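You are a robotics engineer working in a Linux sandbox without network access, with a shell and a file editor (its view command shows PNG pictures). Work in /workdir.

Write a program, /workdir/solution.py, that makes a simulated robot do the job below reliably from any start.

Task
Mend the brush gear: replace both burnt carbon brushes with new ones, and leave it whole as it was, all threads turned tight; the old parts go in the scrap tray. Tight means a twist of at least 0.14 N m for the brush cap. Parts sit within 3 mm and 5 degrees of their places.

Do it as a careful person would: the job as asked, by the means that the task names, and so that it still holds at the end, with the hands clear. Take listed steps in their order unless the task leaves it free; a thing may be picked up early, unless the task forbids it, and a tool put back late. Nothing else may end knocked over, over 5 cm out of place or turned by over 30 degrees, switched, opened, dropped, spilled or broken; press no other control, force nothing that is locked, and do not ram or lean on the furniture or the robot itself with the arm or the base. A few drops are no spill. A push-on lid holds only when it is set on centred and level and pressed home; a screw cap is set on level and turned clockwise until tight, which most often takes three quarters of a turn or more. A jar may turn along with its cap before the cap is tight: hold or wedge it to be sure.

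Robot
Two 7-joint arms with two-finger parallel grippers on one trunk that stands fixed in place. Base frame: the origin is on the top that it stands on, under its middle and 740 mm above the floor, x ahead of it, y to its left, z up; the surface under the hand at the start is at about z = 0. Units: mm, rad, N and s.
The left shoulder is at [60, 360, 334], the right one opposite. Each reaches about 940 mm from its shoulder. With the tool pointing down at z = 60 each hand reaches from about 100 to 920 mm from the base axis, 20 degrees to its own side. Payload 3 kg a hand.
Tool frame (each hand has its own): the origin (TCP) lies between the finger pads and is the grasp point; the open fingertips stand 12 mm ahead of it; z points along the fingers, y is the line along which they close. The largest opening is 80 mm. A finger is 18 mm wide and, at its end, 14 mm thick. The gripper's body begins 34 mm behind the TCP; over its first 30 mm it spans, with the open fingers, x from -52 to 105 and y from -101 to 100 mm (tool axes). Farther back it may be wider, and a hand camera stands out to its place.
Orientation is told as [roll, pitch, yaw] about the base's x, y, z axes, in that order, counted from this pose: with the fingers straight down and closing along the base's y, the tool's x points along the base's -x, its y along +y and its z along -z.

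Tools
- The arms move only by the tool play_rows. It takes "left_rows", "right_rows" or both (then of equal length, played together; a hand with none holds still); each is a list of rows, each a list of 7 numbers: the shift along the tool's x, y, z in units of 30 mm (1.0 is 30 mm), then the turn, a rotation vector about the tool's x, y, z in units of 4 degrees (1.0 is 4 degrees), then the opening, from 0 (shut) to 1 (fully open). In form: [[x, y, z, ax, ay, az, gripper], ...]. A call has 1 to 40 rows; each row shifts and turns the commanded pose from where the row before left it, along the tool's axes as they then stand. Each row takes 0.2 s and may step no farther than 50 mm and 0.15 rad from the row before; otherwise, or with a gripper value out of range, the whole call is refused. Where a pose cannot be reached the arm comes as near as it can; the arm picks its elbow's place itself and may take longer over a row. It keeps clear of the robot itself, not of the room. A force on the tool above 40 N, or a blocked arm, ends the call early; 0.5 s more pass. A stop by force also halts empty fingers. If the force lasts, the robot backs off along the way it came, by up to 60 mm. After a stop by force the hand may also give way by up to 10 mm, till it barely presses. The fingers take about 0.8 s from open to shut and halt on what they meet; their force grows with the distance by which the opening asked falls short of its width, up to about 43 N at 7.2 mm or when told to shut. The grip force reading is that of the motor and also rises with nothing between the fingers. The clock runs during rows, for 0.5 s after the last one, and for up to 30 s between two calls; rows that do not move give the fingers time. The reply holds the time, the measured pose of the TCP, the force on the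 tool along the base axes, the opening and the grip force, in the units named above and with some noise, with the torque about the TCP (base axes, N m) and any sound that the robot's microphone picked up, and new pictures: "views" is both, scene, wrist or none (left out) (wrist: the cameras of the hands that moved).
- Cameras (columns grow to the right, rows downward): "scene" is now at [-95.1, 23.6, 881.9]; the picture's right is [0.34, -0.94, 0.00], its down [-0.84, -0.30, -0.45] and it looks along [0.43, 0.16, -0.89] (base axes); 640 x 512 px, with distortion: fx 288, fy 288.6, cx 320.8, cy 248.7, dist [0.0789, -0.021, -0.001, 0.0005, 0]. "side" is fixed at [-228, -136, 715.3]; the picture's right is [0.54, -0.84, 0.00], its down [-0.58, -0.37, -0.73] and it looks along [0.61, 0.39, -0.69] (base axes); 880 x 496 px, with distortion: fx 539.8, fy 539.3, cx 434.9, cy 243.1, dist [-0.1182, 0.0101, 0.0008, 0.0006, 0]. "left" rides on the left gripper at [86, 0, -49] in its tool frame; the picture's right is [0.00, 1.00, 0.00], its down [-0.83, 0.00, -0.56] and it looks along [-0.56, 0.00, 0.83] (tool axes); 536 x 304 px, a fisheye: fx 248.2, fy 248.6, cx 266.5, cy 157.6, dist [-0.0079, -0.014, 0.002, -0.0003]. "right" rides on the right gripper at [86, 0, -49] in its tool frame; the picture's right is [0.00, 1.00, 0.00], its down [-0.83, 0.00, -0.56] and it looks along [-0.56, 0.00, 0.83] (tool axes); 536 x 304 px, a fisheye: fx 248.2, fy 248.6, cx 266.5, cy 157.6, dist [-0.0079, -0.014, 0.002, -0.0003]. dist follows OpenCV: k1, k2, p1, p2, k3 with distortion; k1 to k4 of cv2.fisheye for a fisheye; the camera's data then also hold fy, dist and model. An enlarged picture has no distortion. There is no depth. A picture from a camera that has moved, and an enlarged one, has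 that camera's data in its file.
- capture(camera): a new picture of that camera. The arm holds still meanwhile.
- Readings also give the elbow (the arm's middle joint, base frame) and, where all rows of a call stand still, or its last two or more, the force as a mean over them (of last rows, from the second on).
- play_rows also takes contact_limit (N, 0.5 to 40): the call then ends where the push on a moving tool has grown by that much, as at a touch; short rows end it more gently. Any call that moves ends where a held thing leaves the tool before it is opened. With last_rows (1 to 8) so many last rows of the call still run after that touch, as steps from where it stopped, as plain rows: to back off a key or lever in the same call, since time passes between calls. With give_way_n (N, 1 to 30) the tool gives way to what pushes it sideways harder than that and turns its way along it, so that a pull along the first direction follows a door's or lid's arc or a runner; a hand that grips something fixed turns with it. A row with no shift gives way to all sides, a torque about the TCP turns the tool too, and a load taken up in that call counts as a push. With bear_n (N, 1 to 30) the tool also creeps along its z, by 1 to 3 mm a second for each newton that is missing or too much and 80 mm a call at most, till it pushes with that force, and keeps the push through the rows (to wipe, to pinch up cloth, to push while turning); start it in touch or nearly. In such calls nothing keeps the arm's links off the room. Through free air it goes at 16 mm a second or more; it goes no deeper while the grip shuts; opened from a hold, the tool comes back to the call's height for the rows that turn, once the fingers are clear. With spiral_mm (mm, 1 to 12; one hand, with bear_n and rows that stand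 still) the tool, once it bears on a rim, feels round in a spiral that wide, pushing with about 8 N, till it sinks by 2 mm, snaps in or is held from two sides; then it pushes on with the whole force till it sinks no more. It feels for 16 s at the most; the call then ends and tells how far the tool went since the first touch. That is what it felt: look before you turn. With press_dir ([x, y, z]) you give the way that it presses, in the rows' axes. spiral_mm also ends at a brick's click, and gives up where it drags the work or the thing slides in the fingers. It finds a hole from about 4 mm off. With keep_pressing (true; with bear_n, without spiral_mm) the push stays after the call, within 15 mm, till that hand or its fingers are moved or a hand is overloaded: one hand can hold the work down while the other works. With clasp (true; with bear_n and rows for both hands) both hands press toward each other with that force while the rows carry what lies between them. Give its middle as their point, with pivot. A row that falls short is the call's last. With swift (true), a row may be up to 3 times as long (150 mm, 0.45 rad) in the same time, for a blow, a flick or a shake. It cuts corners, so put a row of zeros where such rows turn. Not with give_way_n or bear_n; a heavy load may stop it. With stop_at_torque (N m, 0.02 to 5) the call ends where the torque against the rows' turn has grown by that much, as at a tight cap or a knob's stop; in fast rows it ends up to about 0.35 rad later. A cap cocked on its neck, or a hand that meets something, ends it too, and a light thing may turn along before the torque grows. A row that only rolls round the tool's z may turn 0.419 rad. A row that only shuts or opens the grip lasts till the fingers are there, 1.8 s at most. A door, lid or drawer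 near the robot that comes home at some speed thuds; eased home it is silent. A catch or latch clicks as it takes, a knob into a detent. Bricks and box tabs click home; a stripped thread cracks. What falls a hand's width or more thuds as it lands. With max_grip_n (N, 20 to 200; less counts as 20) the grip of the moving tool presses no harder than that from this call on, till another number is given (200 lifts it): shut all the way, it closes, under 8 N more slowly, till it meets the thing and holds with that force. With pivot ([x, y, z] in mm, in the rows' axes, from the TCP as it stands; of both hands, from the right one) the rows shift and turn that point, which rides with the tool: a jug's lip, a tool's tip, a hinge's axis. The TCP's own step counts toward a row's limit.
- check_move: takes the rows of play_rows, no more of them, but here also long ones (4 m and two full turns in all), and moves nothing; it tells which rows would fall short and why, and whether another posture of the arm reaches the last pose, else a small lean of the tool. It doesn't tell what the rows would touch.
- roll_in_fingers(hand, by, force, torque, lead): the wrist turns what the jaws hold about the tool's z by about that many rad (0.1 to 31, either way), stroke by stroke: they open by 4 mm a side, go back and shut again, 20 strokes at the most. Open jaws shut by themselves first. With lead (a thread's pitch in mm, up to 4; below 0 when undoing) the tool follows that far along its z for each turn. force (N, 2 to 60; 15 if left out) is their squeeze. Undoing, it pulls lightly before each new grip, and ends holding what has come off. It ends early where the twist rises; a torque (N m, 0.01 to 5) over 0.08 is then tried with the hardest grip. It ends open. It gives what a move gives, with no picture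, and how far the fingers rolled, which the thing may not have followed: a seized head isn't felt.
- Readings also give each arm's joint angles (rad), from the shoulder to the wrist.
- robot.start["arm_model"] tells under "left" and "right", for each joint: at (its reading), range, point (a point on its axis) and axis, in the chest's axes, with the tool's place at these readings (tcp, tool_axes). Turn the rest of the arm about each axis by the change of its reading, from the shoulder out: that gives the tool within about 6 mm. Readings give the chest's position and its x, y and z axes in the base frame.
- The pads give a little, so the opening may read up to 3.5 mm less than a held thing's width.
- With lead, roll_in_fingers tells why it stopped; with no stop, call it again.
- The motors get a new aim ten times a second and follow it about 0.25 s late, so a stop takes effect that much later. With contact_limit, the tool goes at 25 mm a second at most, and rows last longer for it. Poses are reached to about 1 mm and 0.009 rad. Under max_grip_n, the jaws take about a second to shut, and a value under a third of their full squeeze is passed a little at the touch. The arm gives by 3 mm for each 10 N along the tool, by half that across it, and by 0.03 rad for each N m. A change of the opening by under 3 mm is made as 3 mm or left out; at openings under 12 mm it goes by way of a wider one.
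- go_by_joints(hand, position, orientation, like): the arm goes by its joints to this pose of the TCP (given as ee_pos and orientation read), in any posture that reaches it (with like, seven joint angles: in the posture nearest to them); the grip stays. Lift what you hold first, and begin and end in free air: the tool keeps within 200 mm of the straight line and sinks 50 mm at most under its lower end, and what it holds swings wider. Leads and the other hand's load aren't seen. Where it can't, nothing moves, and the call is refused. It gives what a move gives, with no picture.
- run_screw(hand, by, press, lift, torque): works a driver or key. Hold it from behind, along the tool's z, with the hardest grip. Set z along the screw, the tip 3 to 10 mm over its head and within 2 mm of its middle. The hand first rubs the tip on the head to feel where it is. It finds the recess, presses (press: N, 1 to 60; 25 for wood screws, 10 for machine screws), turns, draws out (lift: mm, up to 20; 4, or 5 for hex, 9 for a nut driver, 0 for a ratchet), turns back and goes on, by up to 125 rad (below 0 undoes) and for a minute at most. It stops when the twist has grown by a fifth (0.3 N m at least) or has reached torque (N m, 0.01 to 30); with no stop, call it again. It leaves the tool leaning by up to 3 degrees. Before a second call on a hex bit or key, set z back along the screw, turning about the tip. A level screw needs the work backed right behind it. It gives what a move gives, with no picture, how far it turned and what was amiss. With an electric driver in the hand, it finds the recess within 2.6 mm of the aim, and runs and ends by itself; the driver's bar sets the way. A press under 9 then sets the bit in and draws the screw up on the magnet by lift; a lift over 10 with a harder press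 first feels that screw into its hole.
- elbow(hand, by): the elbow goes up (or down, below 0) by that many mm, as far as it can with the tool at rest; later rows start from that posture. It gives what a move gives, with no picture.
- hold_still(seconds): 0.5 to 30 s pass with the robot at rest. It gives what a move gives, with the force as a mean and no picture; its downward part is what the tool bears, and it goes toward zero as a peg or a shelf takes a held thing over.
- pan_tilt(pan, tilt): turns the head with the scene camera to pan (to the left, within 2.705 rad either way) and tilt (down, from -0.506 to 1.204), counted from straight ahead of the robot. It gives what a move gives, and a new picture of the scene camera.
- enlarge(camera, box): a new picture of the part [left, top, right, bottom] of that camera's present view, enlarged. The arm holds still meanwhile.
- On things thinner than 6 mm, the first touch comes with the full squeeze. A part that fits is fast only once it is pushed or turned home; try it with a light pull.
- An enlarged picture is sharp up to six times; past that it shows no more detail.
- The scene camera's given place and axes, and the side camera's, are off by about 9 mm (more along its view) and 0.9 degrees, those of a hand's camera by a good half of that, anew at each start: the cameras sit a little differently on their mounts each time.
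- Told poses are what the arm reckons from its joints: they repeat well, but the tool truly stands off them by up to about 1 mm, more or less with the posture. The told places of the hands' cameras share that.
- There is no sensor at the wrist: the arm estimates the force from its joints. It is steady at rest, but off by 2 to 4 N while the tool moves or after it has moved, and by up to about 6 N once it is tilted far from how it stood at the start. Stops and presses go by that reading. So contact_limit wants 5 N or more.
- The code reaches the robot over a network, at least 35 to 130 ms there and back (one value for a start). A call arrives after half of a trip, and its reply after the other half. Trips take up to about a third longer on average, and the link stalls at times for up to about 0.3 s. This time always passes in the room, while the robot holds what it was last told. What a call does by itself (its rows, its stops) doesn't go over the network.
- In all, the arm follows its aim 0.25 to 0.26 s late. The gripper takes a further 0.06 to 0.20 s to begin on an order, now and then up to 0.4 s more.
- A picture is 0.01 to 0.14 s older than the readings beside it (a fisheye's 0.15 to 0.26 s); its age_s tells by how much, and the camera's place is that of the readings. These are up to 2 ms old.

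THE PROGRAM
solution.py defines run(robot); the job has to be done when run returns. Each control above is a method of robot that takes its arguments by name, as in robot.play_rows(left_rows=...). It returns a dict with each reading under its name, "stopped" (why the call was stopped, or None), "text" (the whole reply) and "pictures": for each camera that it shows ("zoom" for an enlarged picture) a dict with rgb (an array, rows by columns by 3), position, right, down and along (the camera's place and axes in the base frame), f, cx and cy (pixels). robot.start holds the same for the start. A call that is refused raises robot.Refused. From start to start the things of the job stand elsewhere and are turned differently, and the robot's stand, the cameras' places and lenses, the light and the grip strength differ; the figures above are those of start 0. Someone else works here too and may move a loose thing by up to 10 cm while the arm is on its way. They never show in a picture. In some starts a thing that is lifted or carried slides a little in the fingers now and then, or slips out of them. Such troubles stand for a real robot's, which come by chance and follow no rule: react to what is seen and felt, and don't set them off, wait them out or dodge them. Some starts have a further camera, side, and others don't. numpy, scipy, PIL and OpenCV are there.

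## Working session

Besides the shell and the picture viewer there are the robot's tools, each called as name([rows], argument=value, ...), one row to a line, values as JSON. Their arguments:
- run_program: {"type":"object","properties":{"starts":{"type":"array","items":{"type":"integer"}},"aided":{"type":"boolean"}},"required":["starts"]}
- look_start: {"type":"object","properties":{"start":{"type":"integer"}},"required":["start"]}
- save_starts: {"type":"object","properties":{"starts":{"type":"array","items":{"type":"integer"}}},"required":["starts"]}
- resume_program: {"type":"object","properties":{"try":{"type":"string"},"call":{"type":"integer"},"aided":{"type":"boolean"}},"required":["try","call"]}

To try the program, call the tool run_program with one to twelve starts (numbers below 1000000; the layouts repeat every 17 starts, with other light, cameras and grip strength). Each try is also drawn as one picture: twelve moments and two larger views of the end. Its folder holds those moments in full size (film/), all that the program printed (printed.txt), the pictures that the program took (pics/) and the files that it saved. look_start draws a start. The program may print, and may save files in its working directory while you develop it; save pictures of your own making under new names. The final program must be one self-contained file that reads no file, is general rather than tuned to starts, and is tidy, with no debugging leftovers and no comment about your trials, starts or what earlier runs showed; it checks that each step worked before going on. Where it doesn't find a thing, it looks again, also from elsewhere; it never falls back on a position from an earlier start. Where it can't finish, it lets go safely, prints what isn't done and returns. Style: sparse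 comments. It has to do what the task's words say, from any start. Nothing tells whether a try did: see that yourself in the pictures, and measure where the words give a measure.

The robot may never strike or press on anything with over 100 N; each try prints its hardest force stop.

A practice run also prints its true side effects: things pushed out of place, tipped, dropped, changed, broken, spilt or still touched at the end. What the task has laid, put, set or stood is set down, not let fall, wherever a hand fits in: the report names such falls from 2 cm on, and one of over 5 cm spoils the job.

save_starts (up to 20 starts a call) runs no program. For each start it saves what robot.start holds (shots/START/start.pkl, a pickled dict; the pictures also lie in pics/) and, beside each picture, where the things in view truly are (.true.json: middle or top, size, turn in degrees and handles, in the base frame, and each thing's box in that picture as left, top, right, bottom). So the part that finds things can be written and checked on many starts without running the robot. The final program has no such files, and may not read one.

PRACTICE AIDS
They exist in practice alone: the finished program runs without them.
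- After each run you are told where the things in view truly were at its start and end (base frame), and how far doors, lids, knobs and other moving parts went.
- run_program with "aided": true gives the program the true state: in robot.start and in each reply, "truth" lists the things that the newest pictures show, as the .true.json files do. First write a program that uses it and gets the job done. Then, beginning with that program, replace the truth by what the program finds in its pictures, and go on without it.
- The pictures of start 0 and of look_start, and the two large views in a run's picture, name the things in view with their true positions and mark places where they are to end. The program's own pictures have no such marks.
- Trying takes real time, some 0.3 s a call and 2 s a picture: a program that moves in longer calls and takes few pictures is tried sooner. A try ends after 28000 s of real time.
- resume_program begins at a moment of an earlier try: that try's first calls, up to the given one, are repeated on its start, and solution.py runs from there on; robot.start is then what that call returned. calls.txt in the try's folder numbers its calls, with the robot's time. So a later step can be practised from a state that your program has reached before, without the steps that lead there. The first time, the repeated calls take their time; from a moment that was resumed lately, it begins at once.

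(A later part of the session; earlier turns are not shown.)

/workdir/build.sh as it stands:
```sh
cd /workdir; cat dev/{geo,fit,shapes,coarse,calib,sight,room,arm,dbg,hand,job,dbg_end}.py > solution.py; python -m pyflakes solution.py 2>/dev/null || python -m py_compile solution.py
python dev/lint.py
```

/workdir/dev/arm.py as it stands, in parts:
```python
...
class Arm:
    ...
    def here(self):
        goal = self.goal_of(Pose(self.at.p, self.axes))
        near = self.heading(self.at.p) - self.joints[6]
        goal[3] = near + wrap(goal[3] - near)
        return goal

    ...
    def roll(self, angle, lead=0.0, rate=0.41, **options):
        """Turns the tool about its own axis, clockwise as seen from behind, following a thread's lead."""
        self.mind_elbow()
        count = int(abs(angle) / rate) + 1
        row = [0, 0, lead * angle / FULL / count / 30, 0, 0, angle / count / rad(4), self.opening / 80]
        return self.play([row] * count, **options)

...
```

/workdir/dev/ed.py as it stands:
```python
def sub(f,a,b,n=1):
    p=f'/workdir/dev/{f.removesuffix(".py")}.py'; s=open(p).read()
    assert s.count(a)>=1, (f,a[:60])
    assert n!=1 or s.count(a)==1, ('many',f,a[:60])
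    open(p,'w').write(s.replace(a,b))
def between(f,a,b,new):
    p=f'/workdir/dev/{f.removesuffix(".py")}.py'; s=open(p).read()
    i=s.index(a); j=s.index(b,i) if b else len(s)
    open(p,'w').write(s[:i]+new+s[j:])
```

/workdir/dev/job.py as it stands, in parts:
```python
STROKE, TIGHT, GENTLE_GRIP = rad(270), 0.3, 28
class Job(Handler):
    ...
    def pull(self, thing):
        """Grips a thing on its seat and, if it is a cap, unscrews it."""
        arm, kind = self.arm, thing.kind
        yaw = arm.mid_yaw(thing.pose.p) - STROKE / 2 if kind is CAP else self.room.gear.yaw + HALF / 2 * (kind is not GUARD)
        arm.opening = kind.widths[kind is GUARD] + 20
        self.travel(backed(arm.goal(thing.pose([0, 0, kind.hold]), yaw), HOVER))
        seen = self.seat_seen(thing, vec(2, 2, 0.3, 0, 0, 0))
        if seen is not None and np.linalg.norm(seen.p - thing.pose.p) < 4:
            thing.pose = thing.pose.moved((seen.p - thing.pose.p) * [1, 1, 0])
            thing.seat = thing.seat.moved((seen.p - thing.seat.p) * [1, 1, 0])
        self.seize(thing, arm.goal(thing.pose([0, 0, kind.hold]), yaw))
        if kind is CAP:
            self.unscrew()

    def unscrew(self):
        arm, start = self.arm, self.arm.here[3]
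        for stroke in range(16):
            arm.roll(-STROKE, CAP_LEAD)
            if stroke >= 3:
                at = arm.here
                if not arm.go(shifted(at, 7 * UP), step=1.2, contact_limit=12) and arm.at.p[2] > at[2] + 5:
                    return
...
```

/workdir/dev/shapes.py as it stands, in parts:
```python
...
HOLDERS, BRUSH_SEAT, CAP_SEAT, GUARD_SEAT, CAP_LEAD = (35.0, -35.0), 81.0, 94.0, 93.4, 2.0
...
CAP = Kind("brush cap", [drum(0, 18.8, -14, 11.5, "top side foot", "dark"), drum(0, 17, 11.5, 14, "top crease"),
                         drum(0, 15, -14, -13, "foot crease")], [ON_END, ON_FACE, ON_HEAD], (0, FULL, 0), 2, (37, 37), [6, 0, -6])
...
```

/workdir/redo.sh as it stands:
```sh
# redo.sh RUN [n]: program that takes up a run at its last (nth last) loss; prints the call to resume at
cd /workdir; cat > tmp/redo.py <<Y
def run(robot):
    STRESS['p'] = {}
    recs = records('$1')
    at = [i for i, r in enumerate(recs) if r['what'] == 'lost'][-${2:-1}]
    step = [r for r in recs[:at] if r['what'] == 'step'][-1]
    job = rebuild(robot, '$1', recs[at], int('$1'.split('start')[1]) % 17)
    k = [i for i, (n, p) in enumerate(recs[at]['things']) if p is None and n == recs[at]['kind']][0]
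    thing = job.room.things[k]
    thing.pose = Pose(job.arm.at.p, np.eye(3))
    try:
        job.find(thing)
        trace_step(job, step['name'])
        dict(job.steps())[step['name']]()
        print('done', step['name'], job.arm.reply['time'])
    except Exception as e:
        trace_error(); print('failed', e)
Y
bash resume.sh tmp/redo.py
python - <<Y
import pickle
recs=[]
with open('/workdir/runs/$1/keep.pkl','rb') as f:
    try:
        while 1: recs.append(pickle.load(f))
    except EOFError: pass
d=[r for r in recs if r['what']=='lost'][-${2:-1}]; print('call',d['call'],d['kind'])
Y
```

```bash
cd /workdir; sed -n 224,300p runs/068_start165/log.txt | cut -c1-200
```

```text
STEP unscrewing cap 2 329.0 call 215
  t340.9 n6 p[404.2 -26.6 340.4] y88.6 p0.0 w57.0 f[ 1.6  0.2 -1.9] tz0.19 e[  93. -372.  659.] j-0.4,-0.1,1.1 
  t342.8 n6 p[348.7  -0.3 340.3] y42.2 p0.0 w57.0 f[ 1.5 -1.2 -1.5] tz0.08 e[  80. -379.  659.] j-0.3,-0.1,1.1 
  t344.6 n6 p[293.7  26.1 340.3] y-4.2 p0.0 w57.0 f[ 1.5 -0.5 -1.1] tz0.07 e[  62. -377.  660.] j-0.1,-0.0,1.1 
  t346.3 n5 p[266.   39.8 301.9] y-27.3 p-0.0 w57.0 f[0.1 0.3 0.4] tz0.08 e[  63. -362.  661.] j-0.0,-0.0,1.0 
  t348.0 n5 p[266.7  39.5 147.8] y-27.3 p-0.0 w57.0 f[ 0.3 -0.5  0. ] tz0.22 e[ 105. -273.  646.] j-0.0,-0.0,0.5 
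  t349.0 n2 p[265.   37.2 148. ] y-27.3 p0.0 w57.0 f[ 0.8 -0.6  0. ] tz0.17 e[ 104. -275.  646.] j-0.0,-0.0,0.5 
SITS 223 brush cap [-0.2  0.5 -0.1] 0.71 0.50 [265.4  38.1  93.9] 
  t350.4 n1 p[265.2  38.5 130.2] y-27.3 p0.0 w57.0 f[0.9 0.1 0.3] tz0.19 e[ 111. -261.  641.] j-0.0,-0.0,0.5 
  t352.5 n7 p[265.9  38.   99.8] y-27.3 p0.0 w57.0 f[ 0.3 -1.  -0.5] tz0.05 e[ 123. -238.  630.] j-0.0,-0.0,0.4 {'contact_limit': 12}
  t354.4 n2 p[266.2  38.4  99.9] y-27.3 p0.0 w37.3 f[-0.2 -1.7  0.5] tz0.08 e[ 123. -238.  630.] j-0.0,-0.0,0.4 {'max_grip_n': 200}
  t357.5 n12 p[265.3  37.9 101.4] y242.7 p-0.0 w36.8 f[-2.1  0.9  1. ] tz0.11 e[ 163. -261.  628.] j0.6,-0.3,0.4 
  t359.0 n1 p[266.2  38.2 101.4] y242.7 p-0.0 w46.0 f[0.5 1.3 0.2] tz0.1 e[ 164. -261.  627.] j0.6,-0.3,0.4 
  t362.1 n12 p[266.7  38.  101.7] y-27.3 p0.0 w46.0 f[ 0.3  0.6 -0.8] tz0.19 e[ 123. -239.  631.] j0.0,-0.0,0.4 
  t363.8 n2 p[266.7  38.1 101.7] y-27.3 p0.0 w36.8 f[ 0.6  0.6 -0.4] tz0.17 e[ 123. -239.  631.] j0.0,-0.0,0.4 {'max_grip_n': 200}
  t366.9 n12 p[265.   37.7 103. ] y242.7 p-0.0 w36.8 f[-1.6 -1.3 -0.9] tz0.09 e[ 162. -262.  629.] j0.6,-0.3,0.4 
  t367.9 n1 p[265.8  38.2 102.8] y242.7 p-0.0 w46.0 f[0.1 1.3 0.3] tz0.12 e[ 163. -262.  628.] j0.6,-0.3,0.4 
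  t371.0 n12 p[266.1  38.  102.8] y-27.3 p0.0 w46.0 f[ 1.2  0.1 -1.2] tz0.08 e[ 120. -239.  631.] j-0.0,0.0,0.4 
  t372.4 n2 p[266.4  38.4 103. ] y-27.3 p0.0 w37.0 f[ 0.4  0.5 -0.9] tz0.05 e[ 120. -239.  631.] j-0.0,0.0,0.4 {'max_grip_n': 200}
  t375.5 n12 p[265.2  37.7 104.4] y242.7 p-0.0 w36.8 f[-2.5 -2.7  4.6] tz0.24 e[ 160. -263.  629.] j0.6,-0.3,0.4 
  t377.7 n1 p[265.2  37.6 104.4] y242.7 p-0.0 w46.0 f[ 0.   0.9 -0.3] tz0.18 e[ 160. -263.  629.] j0.6,-0.3,0.4 
  t380.8 n12 p[266.6  38.  103.9] y-27.3 p0.0 w46.0 f[-0.6 -0.4 -0.5] tz0.14 e[ 123. -242.  632.] j0.0,-0.0,0.4 
  t382.0 n2 p[266.7  38.  104. ] y-27.3 p0.0 w37.3 f[-0.5  0.1 -0.4] tz0.13 e[ 123. -242.  632.] j0.0,-0.0,0.4 {'max_grip_n': 200}
  t385.2 n12 p[265.   37.6 105.3] y242.7 p-0.0 w37.3 f[-1.9 -2.4  0.3] tz0.15 e[ 160. -263.  630.] j0.6,-0.3,0.4 
  t387.0 n6 p[266.2  38.1 112.2] y242.7 p-0.0 w37.3 f[ 0.4  0.3 -2.3] tz0.2 e[ 154. -266.  632.] j0.7,-0.3,0.4 {'contact_limit': 12}
  t390.6 n4 p[266.3  38.  135.5] y242.7 p-0.0 w47.1 f[ 1.7 -0.3 -0.4] tz0.13 e[ 130. -276.  642.] j0.7,-0.1,0.5 
NOTE TEST DROP ('unscrewing cap 2', 'brush cap') [266.3  38.  135.5]
  t392.1 n2 p[266.3  38.1 135.4] y242.7 p-0.0 w0.0 f[ 1.8 -0.3 -0.7] tz0.13 e[ 130. -276.  642.] j0.7,-0.1,0.5 
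NOTE LOST a part has slipped from the fingers
  t393.8 n1 p[266.3  38.1 135.4] y242.7 p-0.0 w79.4 f[ 1.9 -0.3 -0.8] tz0.13 e[ 130. -276.  642.] j0.7,-0.1,0.5 
LOST brush cap [266.5  38.4 129.5] yaw-27.9 z[ -0.  -0. 100.]  
  t395.9 n6 p[264.4  35.  250. ] y227.0 p-0.0 w79.4 f[-0.1  0.2 -0.6] tz0.06 e[  22. -316.  655.] j0.7,0.2,0.8 
  t398.8 n6 p[258.2  22.7 250.7] y180.0 p-0.0 w79.4 f[-0.3  0.1 -0.1] tz0.05 e[  -4. -317.  651.] j0.8,0.3,0.9 
  t401.9 n6 p[251.8  10.7 250. ] y133.1 p0.0 w79.4 f[ 0.9  0.4 -0.3] tz0.12 e[ -10. -329.  652.] j0.7,0.3,0.8 
  t405.0 n6 p[246.1  -0.5 250. ] y86.1 p0.0 w79.4 f[ 0.3  0.5 -0.3] tz0.07 e[ -10. -345.  653.] j0.6,0.3,0.8 
  t408.1 n6 p[242.6  -5.5 249.9] y62.6 p0.0 w79.4 f[ 0.3  1.  -0.5] tz0.12 e[  11. -363.  657.] j0.4,0.2,0.8 
  t410.5 n6 p[263.8  -7.  249.9] y108.8 p0.0 w79.4 f[-0.1  0.7 -0.5] tz0.23 e[  32. -362.  659.] j0.2,0.1,0.8 
  t412.2 n5 p[281.1  -6.8 250.1] y147.2 p-0.0 w79.4 f[-0.6 -0.5 -0.5] tz0.0 e[  47. -360.  660.] j0.1,0.1,0.8 
  t413.9 n5 p[288.3  -7.  250. ] y162.6 p-0.0 w79.4 f[-0.8  0.  -0.1] tz0.15 e[  52. -359.  661.] j0.1,0.0,0.8 
  t416.3 n6 p[269.5   2.2 250.1] y115.6 p0.0 w79.4 f[ 0.6  0.2 -0.6] tz0.01 e[  40. -355.  660.] j0.2,0.1,0.8 
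  t418.0 n5 p[254.8  11.2 249.9] y76.5 p0.0 w79.4 f[ 0.5 -1.5 -0.2] tz0.18 e[  31. -350.  659.] j0.3,0.1,0.8 
  t419.6 n5 p[239.2  19.  249.9] y37.4 p0.0 w79.4 f[ 0.4 -1.4 -0.7] tz0.09 e[  20. -345.  658.] j0.5,0.2,0.8 
  t421.3 n5 p[223.9  26.8 250.1] y-1.7 p0.0 w79.4 f[ 0.7 -0.5  0.3] tz0.23 e[  11. -342.  656.] j0.6,0.2,0.8 
  t423.9 n5 p[217.2  30.6 249.6] y-17.4 p0.0 w79.4 f[1.7 1.  0.2] tz0.14 e[   6. -340.  656.] j0.6,0.2,0.8 
NOTE on seat 0.648140084368639 3
FOUND brush cap [265.4  38.1 100. ] yaw45.0 z[  0.   0. 100.]  
NOTE review guard [ 286.  -104.    19.4] 0.8334725457572183
NOTE review new brush [178. 166.   6.] 0.7340161574761317
  t431.0 n4 p[266.2  36.7 217.9] y-27.3 p-0.0 w57.5 f[-0.2  1.2  0.5] tz0.28 e[  78. -321.  658.] j0.1,0.0,0.7 
  t432.3 n3 p[266.   37.2 154.7] y-27.3 p-0.0 w57.5 f[-0.1  0.4  0.2] tz0.12 e[ 102. -280.  648.] j0.1,-0.0,0.5 
SITS 273 brush cap [-0.   0.  -0.1] 0.69 0.51 [265.4  38.1  99.9] 
  t433.6 n1 p[264.8  38.  136.2] y-27.3 p0.0 w57.5 f[0.5 1.5 0.3] tz0.14 e[ 110. -267.  643.] j0.1,-0.0,0.5 
  t435.7 n7 p[265.8  38.4 105.7] y-27.3 p0.0 w57.5 f[ 0.  -0.5  0.9] tz0.16 e[ 125. -245.  633.] j0.1,-0.0,0.4 {'contact_limit': 12}
  t437.2 n2 p[265.8  38.5 105.8] y-27.3 p0.0 w37.0 f[-0.1 -0.1  1.2] tz0.13 e[ 125. -245.  633.] j0.1,-0.0,0.4 {'max_grip_n': 200}
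  t438.4 n12 p[264.5  39.1 105.8] y-16.9 p0.0 w37.3 f[0.5 0.9 0.5] tz0.23 e[ 126. -245.  633.] j0.1,-0.0,0.4  stopped in row 2 (right hand): the force on the tool passed its limit at 40 N (the reading
  t439.9 n1 p[264.5  39.1 105.8] y-16.9 p0.0 w46.2 f[0.8 1.1 0.1] tz0.24 e[ 126. -245.  633.] j0.1,-0.0,0.4 
  t440.8 n1 p[264.4  39.1 105.7] y-27.3 p-0.0 w46.2 f[ 0.4  0.8 -1.3] tz0.16 e[ 125. -244.  633.] j0.1,-0.0,0.4 
  t442.1 n2 p[264.6  39.2 105.8] y-27.3 p-0.0 w37.0 f[ 0.8  1.2 -0.9] tz0.13 e[ 125. -244.  633.] j0.1,-0.0,0.4 {'max_grip_n': 200}
  t443.7 n12 p[264.8  37.8 106. ] y50.6 p-0.1 w37.5 f[-1.  -0.2 -0.4] tz-0.12 e[ 134. -250.  633.] j0.3,-0.1,0.4  stopped in row 5 (right hand): the force on the tool passed its limit at 40 N (the rea
  t445.2 n1 p[264.8  37.8 106. ] y50.6 p-0.1 w46.5 f[0.3 0.5 0. ] tz0.0 e[ 134. -250.  633.] j0.3,-0.1,0.4 
  t446.7 n4 p[264.9  37.7 105.7] y-27.3 p-0.0 w46.5 f[ 0.3 -0.2 -0.6] tz0.24 e[ 126. -246.  633.] j0.1,-0.0,0.4 
  t448.2 n2 p[265.2  38.8 106.1] y-27.3 p-0.0 w37.0 f[ 2.1  4.7 -1. ] tz0.17 e[ 126. -246.  633.] j0.1,-0.0,0.4 {'max_grip_n': 200}
  t449.3 n12 p[265.   38.8 106.2] y-8.1 p0.1 w37.3 f[ 0.4 -0.6 -0.4] tz-0.03 e[ 128. -247.  633.] j0.2,-0.1,0.4  stopped in row 3 (right hand): the force on the tool passed its limit at 40 N (the read
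  t450.4 n1 p[265.   38.8 106.1] y-8.1 p0.1 w46.2 f[ 0.8 -0.9 -0.7] tz-0.02 e[ 128. -247.  633.] j0.2,-0.1,0.4 
  t451.2 n1 p[265.1  38.8 106. ] y-27.3 p0.1 w46.2 f[ 0.7 -0.4  0.3] tz-0.01 e[ 126. -245.  633.] j0.1,-0.0,0.4 
  t452.6 n2 p[265.1  38.9 106. ] y-27.3 p0.1 w37.0 f[ 0.6 -0.4  0.6] tz-0.05 e[ 126. -245.  633.] j0.1,-0.0,0.4 {'max_grip_n': 200}
  t454.2 n12 p[265.7  39.1 106.6] y43.2 p-0.0 w37.3 f[0.8 0.2 0. ] tz-0.04 e[ 135. -250.  632.] j0.3,-0.1,0.4  stopped in row 5 (right hand): the force on the tool passed its limit at 40 N (the readin
  t456.1 n6 p[265.5  39.  113.6] y43.2 p-0.0 w37.3 f[ 0.9 -1.4 -0.5] tz0.13 e[ 130. -255.  635.] j0.3,-0.1,0.4 {'contact_limit': 12}
  t459.4 n4 p[265.4  38.7 136.1] y43.2 p-0.0 w37.3 f[ 0.7 -0.3 -1.1] tz0.13 e[ 116. -269.  643.] j0.3,-0.0,0.5 
  t461.5 n6 p[253.1 169.7 138. ] y75.2 p0.0 w37.3 f[0.5 0.  0.5] tz0.14 e[ 159. -203.  603.] j0.4,-0.2,0.6 
  t463.4 n6 p[249.8 202.5  47.8] y83.2 p0.0 w37.3 f[ 1.  -1.  -0.5] tz0.03 e[ 190. -147.  544.] j0.3,-0.4,0.5 
  t465.1 n5 p[250.2 201.8  31.9] y83.2 p0.0 w37.3 f[ 0.4 -1.  -0.5] tz0.19 e[ 193. -140.  535.] j0.3,-0.4,0.5 {'contact_limit': 8}
  t467.8 n17 p[250.  202.1  20.5] y83.2 p0.0 w37.3 f[ 0.2 -0.9  2.2] tz0.34 e[ 195. -135.  528.] j0.3,-0.4,0.5 {'contact_limit': 6} stopped in row 10 (right hand): the force on the tool changed by as 
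  t468.9 n1 p[250.  202.1  20.4] y83.2 p0.0 w56.4 f[ 0.1 -0.7  1.9] tz0.34 e[ 195. -135.  528.] j0.3,-0.4,0.5 
  t470.2 n3 p[250.3 202.2  48.7] y83.2 p0.0 w56.4 f[ 0.4 -0.2 -1.4] tz0.1 e[ 190. -147.  544.] j0.3,-0.4,0.5 
  t471.6 n1 p[250.3 202.3  48.5] y83.2 p0.0 w0.0 f[ 0.3 -0.3 -1.2] tz0.1 e[ 191. -147.  544.] j0.3,-0.4,0.5 
STEP scrapping burnt brush 1 471.6 call 300
```

resume_program(try="068_start168", call=168)

```text
start 168: the program ran to its end; ended at 316 s after 43 calls; force stops 0; side effects: none; picture: runs/073_start168/film.png
truly, at the start (base frame, mm): new carbon brush middle [382.0, -24.0, 23.0], turned -84.0 degrees; new carbon brush middle [241.0, 256.0, 23.0], turned 0.0 degrees; brush guard middle [290.0, 64.0, 104.0], turned -135.0 degrees; scrap top [490.0, 194.0, 4.0], turned -147.0 degrees; leaflet middle [556.0, -63.0, 133.0], turned -142.0 degrees; yellow coil middle [523.0, 460.0, 12.0], turned -116.0 degrees; blue coil middle [590.0, 392.0, 12.0], turned -139.0 degrees; blue coil middle [590.0, 534.0, 12.0], turned -150.0 degrees; red coil middle [654.0, 463.0, 12.0], turned -155.0 degrees; hand nut middle [633.0, 315.0, 8.0], turned -135.0 degrees; scrap tray middle [490.0, 194.0, 15.0], turned -147.0 degrees; connection board middle [721.0, 368.0, 9.0], turned -135.0 degrees
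truly, at the end (base frame, mm): new carbon brush middle [382.0, -24.0, 23.0], turned -84.0 degrees; new carbon brush middle [241.0, 256.0, 23.0], turned 0.0 degrees; brush cap middle [177.0, 148.0, 14.0], turned 166.0 degrees; brush cap middle [285.0, 203.0, 14.0], turned 35.0 degrees; brush guard middle [141.0, 230.0, 24.0], turned -119.0 degrees; burnt carbon brush middle [473.0, 182.0, 10.0], turned -143.0 degrees; burnt carbon brush middle [265.0, 39.0, 81.0], turned -135.0 degrees; scrap top [491.0, 195.0, 4.0], turned -147.0 degrees; scrap tray middle [491.0, 195.0, 15.0], turned -147.0 degrees; hand nut middle [633.0, 315.0, 8.0], turned -135.0 degrees; leaflet middle [556.0, -63.0, 133.0], turned -142.0 degrees; blue coil middle [590.0, 392.0, 12.0], turned -139.0 degrees; yellow coil middle [523.0, 460.0, 12.0], turned -116.0 degrees; connection board middle [721.0, 368.0, 9.0], turned -135.0 degrees; red coil middle [654.0, 463.0, 12.0], turned -155.0 degrees; blue coil middle [590.0, 534.0, 12.0], turned -150.0 degrees
lost burnt brush [490.2 195.8 149.8] yaw0.0 z[  0.   0. 100.] 263.7
found burnt brush [514.  237.4  10. ] yaw75.0 z[26. 97.  0.] 282.7
done scrapping burnt brush 1 315.8
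```

```bash
cd /workdir/dev; python - <<'Y'
from ed import *
sub('job.py', """            self.unscrew()

    def unscrew(self):
        arm, start = self.arm, self.arm.here[3]
        for stroke in range(16):
            arm.roll(-STROKE, CAP_LEAD)
            if stroke >= 3:
                at = arm.here
""", """            self.unscrew(loose=arm.at.p[2] > thing.seat.p[2] + CAP.hold + 4.5)

    def unscrew(self, loose):
        arm, start = self.arm, self.arm.here[3]
        for stroke in range(16):
            if stroke or not loose:
                arm.roll(-STROKE, CAP_LEAD)
            if stroke >= 3 or loose:
                at = arm.here
""")
Y
cd ..; bash redo.sh 068_start165 2;  grep -n "LOST" runs/068_start165/log.txt | cut -c1-150; cat dev/shapes.py
```

```text
call 244 brush cap
100:NOTE LOST a part has slipped from the fingers
102:LOST guard [290.2  62.9 139.8] yaw45.1 z[ -0.   0. 100.]  
154:NOTE LOST a part has slipped from the fingers
156:LOST brush cap [289.3 133.3 131.6] yaw-61.9 z[ -1.   0. 100.]  
252:NOTE LOST a part has slipped from the fingers
254:LOST brush cap [266.5  38.4 129.5] yaw-27.9 z[ -0.  -0. 100.]  
329:NOTE LOST a part has slipped from the fingers
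331:LOST burnt brush [392.1 136.8 129.3] yaw45.1 z[  0.  -0. 100.]  


class Kind:
    """A sort of loose thing: its parts, how it can rest, and across which widths and where along its z it is held."""

    def __init__(self, name, shape, rests, period, step, widths=(), holds=(0,)):
        self.name, self.shape, self.rests, self.period, self.step = name, shape, rests, period, step
        self.widths, self.holds, self.hold = widths, holds, holds[0]
        self.corners = np.vstack([part.corners for part in shape])
        self.skin = np.vstack([self.corners] + [part.skin[:, 0] for part in shape])
        self.size = np.linalg.norm(np.ptp(self.corners, axis=0)) / 2

    def resting(self, x, y, floor, yaw, rest=np.eye(3)):
        R = rot_z(yaw) @ rest
        return Pose((x, y, floor - (self.corners @ R[2]).min()), R)


ALL, HALF, FULL = "top side foot crease", math.pi, 2 * math.pi
ON_END, ON_FACE, ON_EDGE, ON_HEAD = np.eye(3), rotvec([0, HALF / 2, 0]), rotvec([HALF / 2, 0, 0]), rotvec([HALF, 0, 0])
ASLANT = [ON_FACE @ rot_z(rad(roll)) for roll in (-50, 50)]

# The gear's frame lies on the table under the middle of the guard; x points away from the rotor.
PLATE = (-213.6, 115.3, -59.2, 55.3)
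PLATE_TOP, DECK_TOP, NECK_TOP, TRAY_FLOOR = 8.0, 74.0, 88.0, 4.0
HOLDERS, BRUSH_SEAT, CAP_SEAT, GUARD_SEAT, CAP_LEAD = (35.0, -35.0), 81.0, 94.0, 93.4, 2.0
FRAME = [block(*PLATE, 0, PLATE_TOP), block(-63.5, 63.5, -54.6, 27.8, 65, DECK_TOP),
         block(-210, -63, -28, 28, 8, 70, ""), block(63, 99, -20, 20, 8, 64, ""), block(-56, 56, -50, 20, 8, 65, ""),
         block(-56, -42, -51, -37, DECK_TOP, 80, ""), block(42, 56, -51, -37, DECK_TOP, 80, "")]
HOLDER = [drum(0, 18.5, DECK_TOP, 80, "top crease"), drum(0, 14.5, 80, NECK_TOP, "top"),
          block(-6.5, 6.5, -10.5, 10.5, NECK_TOP - 1, NECK_TOP, "top crease", None, 1.0)]


def guard_at(z):
    return [block(-58.5, 58.5, -23.5, 23.5, z - 19.4, z + 19.4, ALL, "brass"), block(-22, 22, -7, 7, z + 18.6, z + 40.6, "", "brass")]


def brush_of(body, head):
    return [block(-6, 6, -10, 10, -23, 20.6, "top side foot", body), block(-6, 6, -10, 10, 20.6, 23, ALL, head, 2)]


GUARD = Kind("guard", guard_at(0), [ON_END, ON_EDGE], (HALF, FULL), 3, (43.7, 13.4), [36.6])
CAP = Kind("brush cap", [drum(0, 18.8, -14, 11.5, "top side foot", "dark"), drum(0, 17, 11.5, 14, "top crease"),
                         drum(0, 15, -14, -13, "foot crease")], [ON_END, ON_FACE, ON_HEAD], (0, FULL, 0), 2, (37, 37), [6, 0, -6])
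NEW, BURNT = (Kind(name, brush_of(*colours), [ON_END, ON_FACE, ON_EDGE, *ASLANT], (HALF, *[FULL] * 4), 1.5, (11.8, 19.8),
                   [21, *range(-16, 17, 4)])
              for name, *colours in (("new brush", "dark", "brass"), ("burnt brush", "rust", "soot")))
WALLS = [(-64, 64, 47, 49), (-64, 64, -49, -47), (67, 69, -44, 44), (-69, -67, -44, 44)]
TRAY = Kind("scrap tray", [block(-66, 66, -46, 46, 0, TRAY_FLOOR, "foot", "red", 6)]
            + [block(*wall, TRAY_FLOOR, 30, "top", None, 6) for wall in WALLS], [ON_END], (HALF,), 4)
GEAR = FRAME + guard_at(GUARD_SEAT)
```

resume_program(try="068_start165", call=244)

```text
start 165: the program ran to its end; ended at 455 s after 46 calls; force stops 0; side effects: none; picture: runs/074_start165/film.png
truly, at the start (base frame, mm): new carbon brush middle [296.0, 248.0, 23.0], turned 165.0 degrees; new carbon brush middle [406.0, 158.0, 6.0], turned 85.0 degrees; brush guard middle [290.0, 64.0, 104.0], turned -135.0 degrees; scrap top [484.0, 214.0, 4.0], turned -146.0 degrees; leaflet middle [561.0, -9.0, 133.0], turned -127.0 degrees; yellow coil middle [523.0, 460.0, 12.0], turned -116.0 degrees; blue coil middle [590.0, 534.0, 12.0], turned -150.0 degrees; blue coil middle [590.0, 392.0, 12.0], turned -139.0 degrees; red coil middle [654.0, 463.0, 12.0], turned -155.0 degrees; hand nut middle [633.0, 315.0, 8.0], turned -135.0 degrees; scrap tray middle [484.0, 214.0, 15.0], turned -146.0 degrees; connection board middle [721.0, 368.0, 9.0], turned -135.0 degrees
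truly, at the end (base frame, mm): new carbon brush middle [296.0, 248.0, 23.0], turned 165.0 degrees; new carbon brush middle [178.0, 163.0, 6.0], turned 8.0 degrees; brush cap middle [353.0, 409.0, 19.0], turned 31.0 degrees; brush cap middle [249.0, 198.0, 14.0], turned -114.0 degrees; brush guard middle [286.0, -103.0, 30.0], turned -135.0 degrees; burnt carbon brush middle [315.0, 88.0, 81.0], turned -135.0 degrees; burnt carbon brush middle [265.0, 39.0, 81.0], turned -135.0 degrees; scrap top [484.0, 214.0, 4.0], turned -146.0 degrees; scrap tray middle [484.0, 214.0, 15.0], turned -146.0 degrees; leaflet middle [561.0, -9.0, 133.0], turned -127.0 degrees; yellow coil middle [523.0, 460.0, 12.0], turned -116.0 degrees; blue coil middle [590.0, 392.0, 12.0], turned -139.0 degrees; hand nut middle [633.0, 315.0, 8.0], turned -135.0 degrees
lost brush cap [266.1  38.1 135.6] yaw0.0 z[  0.   0. 100.] 395.1
found brush cap [265.6  37.6 100. ] yaw45.0 z[  0.   0. 100.] 425.2
done unscrewing cap 2 455.2
```

```bash
cd /workdir; sed -i "s/^STRESS\['p'\] = .*/STRESS['p'] = {}/" dev/dbg.py; tail -3 dev/dbg.py; bash build.sh
```

```text
STRESS['lane'] = False
STRESS['tip'] = False
STRESS['p'] = {}
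attr? 1099 job __dict__
unused: ['TRUTH', 'VERBOSE']
```

run_program(starts=[170,171,172,173,174,175,176,177,178,179,180,181])

```text
start 170: the program ran to its end; ended at 504 s after 323 calls; force stops 0; side effects: none; picture: runs/075_start170/film.png
truly, at the start (base frame, mm): new carbon brush middle [179.0, 134.0, 23.0], turned -106.0 degrees; new carbon brush middle [239.0, 246.0, 23.0], turned 113.0 degrees; brush guard middle [290.0, 64.0, 104.0], turned -135.0 degrees; scrap top [456.0, 192.0, 4.0], turned 151.0 degrees; leaflet middle [568.0, -24.0, 133.0], turned -127.0 degrees; yellow coil middle [523.0, 460.0, 12.0], turned -116.0 degrees; blue coil middle [590.0, 392.0, 12.0], turned -139.0 degrees; blue coil middle [590.0, 534.0, 12.0], turned -150.0 degrees; red coil middle [654.0, 463.0, 12.0], turned -155.0 degrees; hand nut middle [633.0, 315.0, 8.0], turned -135.0 degrees; scrap tray middle [456.0, 192.0, 15.0], turned 151.0 degrees; connection board middle [721.0, 368.0, 9.0], turned -135.0 degrees
truly, at the end (base frame, mm): new carbon brush middle [315.0, 89.0, 81.0], turned -135.0 degrees; new carbon brush middle [265.0, 38.0, 81.0], turned 45.0 degrees; brush guard middle [290.0, 64.0, 104.0], turned -135.0 degrees; burnt carbon brush middle [479.0, 179.0, 27.0], turned -135.0 degrees; burnt carbon brush middle [434.0, 204.0, 27.0], turned -135.0 degrees; scrap top [456.0, 192.0, 4.0], turned 151.0 degrees; scrap tray middle [456.0, 192.0, 15.0], turned 151.0 degrees; leaflet middle [568.0, -24.0, 133.0], turned -127.0 degrees
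end 504.4

start 171: the program ran to its end; ended at 539 s after 356 calls; force stops 0; side effects: none; picture: runs/075_start171/film.png
truly, at the start (base frame, mm): new carbon brush middle [231.0, 426.0, 23.0], turned 59.0 degrees; new carbon brush middle [340.0, 293.0, 23.0], turned 44.0 degrees; brush guard middle [325.0, 99.0, 104.0], turned -135.0 degrees; scrap top [487.0, 224.0, 4.0], turned -30.0 degrees; leaflet middle [639.0, 59.0, 133.0], turned -130.0 degrees; yellow coil middle [559.0, 495.0, 12.0], turned -116.0 degrees; scrap tray middle [487.0, 224.0, 15.0], turned -30.0 degrees; blue coil middle [626.0, 428.0, 12.0], turned -139.0 degrees; blue coil middle [626.0, 569.0, 12.0], turned -150.0 degrees
truly, at the end (base frame, mm): new carbon brush middle [300.0, 74.0, 81.0], turned 45.0 degrees; new carbon brush middle [350.0, 123.0, 81.0], turned 45.0 degrees; brush guard middle [325.0, 99.0, 104.0], turned -134.0 degrees; burnt carbon brush middle [510.0, 211.0, 27.0], turned -135.0 degrees; burnt carbon brush middle [463.0, 237.0, 27.0], turned -135.0 degrees; scrap top [487.0, 225.0, 4.0], turned -30.0 degrees; scrap tray middle [487.0, 225.0, 15.0], turned -30.0 degrees; leaflet middle [639.0, 59.0, 133.0], turned -130.0 degrees
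end 538.9

start 172: the program ran to its end; ended at 583 s after 365 calls; force stops 0; side effects: none; picture: runs/075_start172/film.png
truly, at the start (base frame, mm): new carbon brush middle [259.0, 173.0, 23.0], turned 34.0 degrees; new carbon brush middle [384.0, 428.0, 23.0], turned -92.0 degrees; brush guard middle [325.0, 99.0, 104.0], turned -135.0 degrees; scrap top [512.0, 263.0, 4.0], turned 54.0 degrees; leaflet middle [550.0, -36.0, 133.0], turned -120.0 degrees; yellow coil middle [559.0, 495.0, 12.0], turned -116.0 degrees; scrap tray middle [512.0, 263.0, 15.0], turned 54.0 degrees; blue coil middle [626.0, 428.0, 12.0], turned -139.0 degrees
truly, at the end (base frame, mm): new carbon brush middle [350.0, 124.0, 81.0], turned 45.0 degrees; new carbon brush middle [301.0, 74.0, 81.0], turned 45.0 degrees; brush guard middle [325.0, 99.0, 104.0], turned -135.0 degrees; burnt carbon brush middle [498.0, 242.0, 27.0], turned -135.0 degrees; burnt carbon brush middle [521.0, 271.0, 27.0], turned -75.0 degrees; scrap top [512.0, 263.0, 4.0], turned 54.0 degrees; leaflet middle [550.0, -36.0, 133.0], turned -120.0 degrees; scrap tray middle [512.0, 263.0, 15.0], turned 54.0 degrees
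MISS guard
end 582.6

start 173: the program ran to its end; ended at 583 s after 398 calls; force stops 2, the hardest at 51 N; side effects: none; picture: runs/075_start173/film.png
truly, at the start (base frame, mm): new carbon brush middle [94.0, 56.0, 23.0], turned -133.0 degrees; new carbon brush middle [189.0, 81.0, 23.0], turned 163.0 degrees; brush guard middle [219.0, -7.0, 104.0], turned -135.0 degrees; scrap top [369.0, 123.0, 4.0], turned 135.0 degrees; leaflet middle [510.0, -24.0, 133.0], turned -135.0 degrees; red coil middle [583.0, 392.0, 12.0], turned -155.0 degrees; blue coil middle [520.0, 322.0, 12.0], turned -139.0 degrees; blue coil middle [520.0, 463.0, 12.0], turned -150.0 degrees; yellow coil middle [453.0, 389.0, 12.0], turned -116.0 degrees; connection board middle [651.0, 297.0, 9.0], turned -135.0 degrees; hand nut middle [562.0, 244.0, 8.0], turned -135.0 degrees
truly, at the end (base frame, mm): new carbon brush middle [194.0, -32.0, 81.0], turned 45.0 degrees; new carbon brush middle [244.0, 18.0, 81.0], turned -135.0 degrees; brush guard middle [219.0, -7.0, 104.0], turned -134.0 degrees; burnt carbon brush middle [388.0, 106.0, 27.0], turned -135.0 degrees; burnt carbon brush middle [351.0, 141.0, 27.0], turned -135.0 degrees; scrap top [369.0, 123.0, 4.0], turned 135.0 degrees; scrap tray middle [369.0, 123.0, 15.0], turned 135.0 degrees; leaflet middle [510.0, -24.0, 133.0], turned -135.0 degrees
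CLINGS
end 583.2

start 174: the program ran to its end; ended at 584 s after 600 calls; force stops 0; side effects: none; picture: runs/075_start174/film.png
truly, at the start (base frame, mm): new carbon brush middle [225.0, 216.0, 23.0], turned -112.0 degrees; new carbon brush middle [255.0, 184.0, 23.0], turned 30.0 degrees; brush guard middle [325.0, 99.0, 104.0], turned -135.0 degrees; scrap top [485.0, 221.0, 4.0], turned 169.0 degrees; leaflet middle [596.0, 25.0, 133.0], turned -140.0 degrees; yellow coil middle [559.0, 495.0, 12.0], turned -116.0 degrees; scrap tray middle [485.0, 221.0, 15.0], turned 169.0 degrees; blue coil middle [626.0, 428.0, 12.0], turned -139.0 degrees; blue coil middle [626.0, 569.0, 12.0], turned -150.0 degrees; hand nut middle [668.0, 350.0, 8.0], turned -135.0 degrees; red coil middle [689.0, 499.0, 12.0], turned -155.0 degrees; connection board middle [757.0, 403.0, 9.0], turned -135.0 degrees
truly, at the end (base frame, mm): new carbon brush middle [300.0, 74.0, 81.0], turned -135.0 degrees; new carbon brush middle [350.0, 124.0, 81.0], turned 45.0 degrees; brush cap middle [170.0, 333.0, 14.0], turned -112.0 degrees; brush cap middle [303.0, 249.0, 14.0], turned 150.0 degrees; brush guard middle [177.0, 93.0, 30.0], turned -135.0 degrees; burnt carbon brush middle [510.0, 216.0, 27.0], turned -135.0 degrees; burnt carbon brush middle [460.0, 227.0, 27.0], turned -135.0 degrees; scrap top [486.0, 221.0, 4.0], turned 169.0 degrees; scrap tray middle [486.0, 221.0, 15.0], turned 169.0 degrees; leaflet middle [596.0, 25.0, 133.0], turned -140.0 degrees
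LOST a part has slipped from the fingers
lost brush cap [286.2 256.1 131.8] yaw-31.4 z[ -0.   0. 100.] 140.9
found brush cap [172.3 332.   14. ] yaw-2.3 z[  0.   0. 100.] 165.2
CLINGS
Stopped: the hand cannot get at a brush cap. Not done: screwing on cap 1, screwing on cap 2, putting the guard back, taking the hand away.

start 175: the program ran to its end; ended at 575 s after 377 calls; force stops 0; side effects: none; picture: runs/075_start175/film.png
truly, at the start (base frame, mm): new carbon brush middle [252.0, 280.0, 23.0], turned 91.0 degrees; new carbon brush middle [134.0, 94.0, 23.0], turned 109.0 degrees; brush guard middle [255.0, 28.0, 104.0], turned -135.0 degrees; scrap top [418.0, 164.0, 4.0], turned -148.0 degrees; leaflet middle [523.0, -34.0, 133.0], turned -132.0 degrees; yellow coil middle [488.0, 424.0, 12.0], turned -116.0 degrees; blue coil middle [555.0, 357.0, 12.0], turned -139.0 degrees; blue coil middle [555.0, 499.0, 12.0], turned -150.0 degrees; hand nut middle [598.0, 279.0, 8.0], turned -135.0 degrees; red coil middle [619.0, 428.0, 12.0], turned -155.0 degrees; scrap tray middle [418.0, 164.0, 15.0], turned -148.0 degrees; connection board middle [686.0, 332.0, 9.0], turned -135.0 degrees
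truly, at the end (base frame, mm): new carbon brush middle [230.0, 4.0, 81.0], turned 45.0 degrees; new carbon brush middle [279.0, 53.0, 81.0], turned 45.0 degrees; brush guard middle [255.0, 28.0, 104.0], turned -135.0 degrees; burnt carbon brush middle [397.0, 150.0, 27.0], turned -135.0 degrees; burnt carbon brush middle [441.0, 178.0, 27.0], turned -135.0 degrees; scrap top [418.0, 165.0, 4.0], turned -148.0 degrees; leaflet middle [523.0, -34.0, 133.0], turned -132.0 degrees; scrap tray middle [418.0, 165.0, 15.0], turned -148.0 degrees
CLINGS
CLINGS
slid brush cap 454.6
MISS brush cap
end 575.1

start 176: the program ran to its end; ended at 537 s after 349 calls; force stops 0; side effects: none; picture: runs/075_start176/film.png
truly, at the start (base frame, mm): new carbon brush middle [294.0, 317.0, 23.0], turned -151.0 degrees; new carbon brush middle [184.0, 124.0, 23.0], turned 146.0 degrees; brush guard middle [290.0, 64.0, 104.0], turned -135.0 degrees; scrap top [481.0, 197.0, 4.0], turned -124.0 degrees; leaflet middle [601.0, 29.0, 133.0], turned -143.0 degrees; yellow coil middle [523.0, 460.0, 12.0], turned -116.0 degrees; blue coil middle [590.0, 534.0, 12.0], turned -150.0 degrees; blue coil middle [590.0, 392.0, 12.0], turned -139.0 degrees; red coil middle [654.0, 463.0, 12.0], turned -155.0 degrees; scrap tray middle [481.0, 197.0, 15.0], turned -124.0 degrees; hand nut middle [633.0, 315.0, 8.0], turned -135.0 degrees; connection board middle [721.0, 368.0, 9.0], turned -135.0 degrees
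truly, at the end (base frame, mm): new carbon brush middle [265.0, 39.0, 81.0], turned -135.0 degrees; new carbon brush middle [314.0, 89.0, 81.0], turned 45.0 degrees; brush guard middle [290.0, 64.0, 104.0], turned -135.0 degrees; burnt carbon brush middle [469.0, 177.0, 27.0], turned -135.0 degrees; burnt carbon brush middle [498.0, 221.0, 27.0], turned -135.0 degrees; scrap top [481.0, 197.0, 4.0], turned -124.0 degrees; scrap tray middle [481.0, 197.0, 15.0], turned -124.0 degrees; leaflet middle [601.0, 29.0, 133.0], turned -143.0 degrees
end 536.7

start 177: the program ran to its end; ended at 541 s after 360 calls; force stops 1, the hardest at 40 N; side effects: none; picture: runs/075_start177/film.png
truly, at the start (base frame, mm): new carbon brush middle [529.0, 237.0, 23.0], turned 172.0 degrees; new carbon brush middle [159.0, 182.0, 23.0], turned -9.0 degrees; brush guard middle [290.0, 64.0, 104.0], turned -135.0 degrees; scrap top [458.0, 144.0, 4.0], turned 134.0 degrees; leaflet middle [590.0, -2.0, 133.0], turned -136.0 degrees; yellow coil middle [523.0, 460.0, 12.0], turned -116.0 degrees; blue coil middle [590.0, 534.0, 12.0], turned -150.0 degrees; blue coil middle [590.0, 392.0, 12.0], turned -139.0 degrees; red coil middle [654.0, 463.0, 12.0], turned -155.0 degrees; hand nut middle [633.0, 315.0, 8.0], turned -135.0 degrees; scrap tray middle [458.0, 144.0, 15.0], turned 134.0 degrees; connection board middle [721.0, 368.0, 9.0], turned -135.0 degrees
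truly, at the end (base frame, mm): new carbon brush middle [315.0, 88.0, 81.0], turned -135.0 degrees; new carbon brush middle [265.0, 39.0, 81.0], turned 45.0 degrees; brush guard middle [290.0, 64.0, 104.0], turned -135.0 degrees; burnt carbon brush middle [477.0, 124.0, 27.0], turned -95.0 degrees; burnt carbon brush middle [442.0, 161.0, 27.0], turned -135.0 degrees; scrap top [458.0, 144.0, 4.0], turned 134.0 degrees; scrap tray middle [458.0, 144.0, 15.0], turned 134.0 degrees; leaflet middle [590.0, -2.0, 133.0], turned -136.0 degrees
LOST the fingers cannot get round a brush cap
lost brush cap [303.6 329.3  14. ] yaw0.5 z[  0.   0. 100.] 326.7
found brush cap [302.9 330.8  14. ] yaw-0.6 z[  0.   0. 100.] 336.7
end 540.9

start 178: the program ran to its end; ended at 496 s after 335 calls; force stops 0; side effects: none; picture: runs/075_start178/film.png
truly, at the start (base frame, mm): new carbon brush middle [394.0, 89.0, 31.0], turned 41.0 degrees; new carbon brush middle [156.0, 149.0, 23.0], turned 9.0 degrees; brush guard middle [290.0, 64.0, 104.0], turned -135.0 degrees; scrap top [503.0, 215.0, 4.0], turned -91.0 degrees; leaflet middle [559.0, -50.0, 133.0], turned -136.0 degrees; blue coil middle [590.0, 392.0, 12.0], turned -139.0 degrees; scrap tray middle [503.0, 215.0, 15.0], turned -91.0 degrees; yellow coil middle [523.0, 460.0, 12.0], turned -116.0 degrees; hand nut middle [633.0, 315.0, 8.0], turned -135.0 degrees; red coil middle [654.0, 463.0, 12.0], turned -155.0 degrees; blue coil middle [590.0, 534.0, 12.0], turned -150.0 degrees; connection board middle [721.0, 368.0, 9.0], turned -135.0 degrees
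truly, at the end (base frame, mm): new carbon brush middle [315.0, 89.0, 81.0], turned 45.0 degrees; new carbon brush middle [265.0, 39.0, 81.0], turned 45.0 degrees; brush guard middle [290.0, 64.0, 104.0], turned -135.0 degrees; burnt carbon brush middle [502.0, 189.0, 27.0], turned -135.0 degrees; burnt carbon brush middle [507.0, 239.0, 27.0], turned -95.0 degrees; scrap top [503.0, 215.0, 4.0], turned -91.0 degrees; leaflet middle [559.0, -50.0, 133.0], turned -136.0 degrees; scrap tray middle [503.0, 215.0, 15.0], turned -91.0 degrees
end 495.7

start 179: the program ran to its end; ended at 513 s after 332 calls; force stops 0; side effects: none; picture: runs/075_start179/film.png
truly, at the start (base frame, mm): new carbon brush middle [215.0, 138.0, 23.0], turned -101.0 degrees; new carbon brush middle [330.0, 239.0, 23.0], turned -20.0 degrees; brush guard middle [325.0, 99.0, 104.0], turned -135.0 degrees; scrap top [518.0, 227.0, 4.0], turned 132.0 degrees; leaflet middle [655.0, 48.0, 133.0], turned -129.0 degrees; yellow coil middle [559.0, 495.0, 12.0], turned -116.0 degrees; scrap tray middle [518.0, 227.0, 15.0], turned 132.0 degrees; blue coil middle [626.0, 428.0, 12.0], turned -139.0 degrees; hand nut middle [668.0, 350.0, 8.0], turned -135.0 degrees; blue coil middle [626.0, 569.0, 12.0], turned -150.0 degrees; red coil middle [689.0, 499.0, 12.0], turned -155.0 degrees
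truly, at the end (base frame, mm): new carbon brush middle [300.0, 74.0, 81.0], turned -135.0 degrees; new carbon brush middle [350.0, 124.0, 81.0], turned 45.0 degrees; brush guard middle [325.0, 99.0, 104.0], turned -135.0 degrees; burnt carbon brush middle [537.0, 207.0, 27.0], turned -135.0 degrees; burnt carbon brush middle [501.0, 245.0, 27.0], turned -135.0 degrees; scrap top [519.0, 227.0, 4.0], turned 132.0 degrees; scrap tray middle [519.0, 227.0, 15.0], turned 132.0 degrees; leaflet middle [655.0, 48.0, 133.0], turned -129.0 degrees
end 512.8

start 180: the program ran to its end; ended at 496 s after 329 calls; force stops 0; side effects: none; picture: runs/075_start180/film.png
truly, at the start (base frame, mm): new carbon brush middle [215.0, 248.0, 23.0], turned 82.0 degrees; new carbon brush middle [275.0, 221.0, 23.0], turned -135.0 degrees; brush guard middle [290.0, 64.0, 104.0], turned -135.0 degrees; scrap top [459.0, 222.0, 4.0], turned -135.0 degrees; leaflet middle [531.0, 22.0, 133.0], turned -136.0 degrees; scrap tray middle [459.0, 222.0, 15.0], turned -135.0 degrees; yellow coil middle [523.0, 460.0, 12.0], turned -116.0 degrees; hand nut middle [633.0, 315.0, 8.0], turned -135.0 degrees
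truly, at the end (base frame, mm): new carbon brush middle [265.0, 39.0, 81.0], turned 45.0 degrees; new carbon brush middle [315.0, 89.0, 81.0], turned -135.0 degrees; brush guard middle [290.0, 64.0, 104.0], turned -135.0 degrees; burnt carbon brush middle [441.0, 203.0, 27.0], turned -135.0 degrees; burnt carbon brush middle [479.0, 240.0, 27.0], turned -135.0 degrees; scrap top [459.0, 222.0, 4.0], turned -135.0 degrees; leaflet middle [531.0, 22.0, 133.0], turned -136.0 degrees; scrap tray middle [459.0, 222.0, 15.0], turned -135.0 degrees
end 495.9

start 181: the program ran to its end; ended at 567 s after 357 calls; force stops 0; side effects: none; picture: runs/075_start181/film.png
truly, at the start (base frame, mm): new carbon brush middle [232.0, 167.0, 23.0], turned 140.0 degrees; new carbon brush middle [460.0, 364.0, 23.0], turned -171.0 degrees; brush guard middle [290.0, 64.0, 104.0], turned -135.0 degrees; scrap top [492.0, 188.0, 4.0], turned -117.0 degrees; leaflet middle [561.0, -50.0, 133.0], turned -142.0 degrees; yellow coil middle [523.0, 460.0, 12.0], turned -116.0 degrees; blue coil middle [590.0, 392.0, 12.0], turned -139.0 degrees; hand nut middle [633.0, 315.0, 8.0], turned -135.0 degrees; blue coil middle [590.0, 534.0, 12.0], turned -150.0 degrees; red coil middle [654.0, 463.0, 12.0], turned -155.0 degrees; scrap tray middle [492.0, 188.0, 15.0], turned -117.0 degrees; connection board middle [721.0, 368.0, 9.0], turned -135.0 degrees
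truly, at the end (base frame, mm): new carbon brush middle [265.0, 39.0, 81.0], turned -135.0 degrees; new carbon brush middle [315.0, 88.0, 81.0], turned -135.0 degrees; brush guard middle [290.0, 64.0, 104.0], turned -134.0 degrees; burnt carbon brush middle [483.0, 166.0, 27.0], turned -134.0 degrees; burnt carbon brush middle [507.0, 213.0, 27.0], turned -134.0 degrees; scrap top [493.0, 188.0, 4.0], turned -116.0 degrees; leaflet middle [561.0, -50.0, 133.0], turned -142.0 degrees; scrap tray middle [493.0, 188.0, 15.0], turned -116.0 degrees
end 567.0
```

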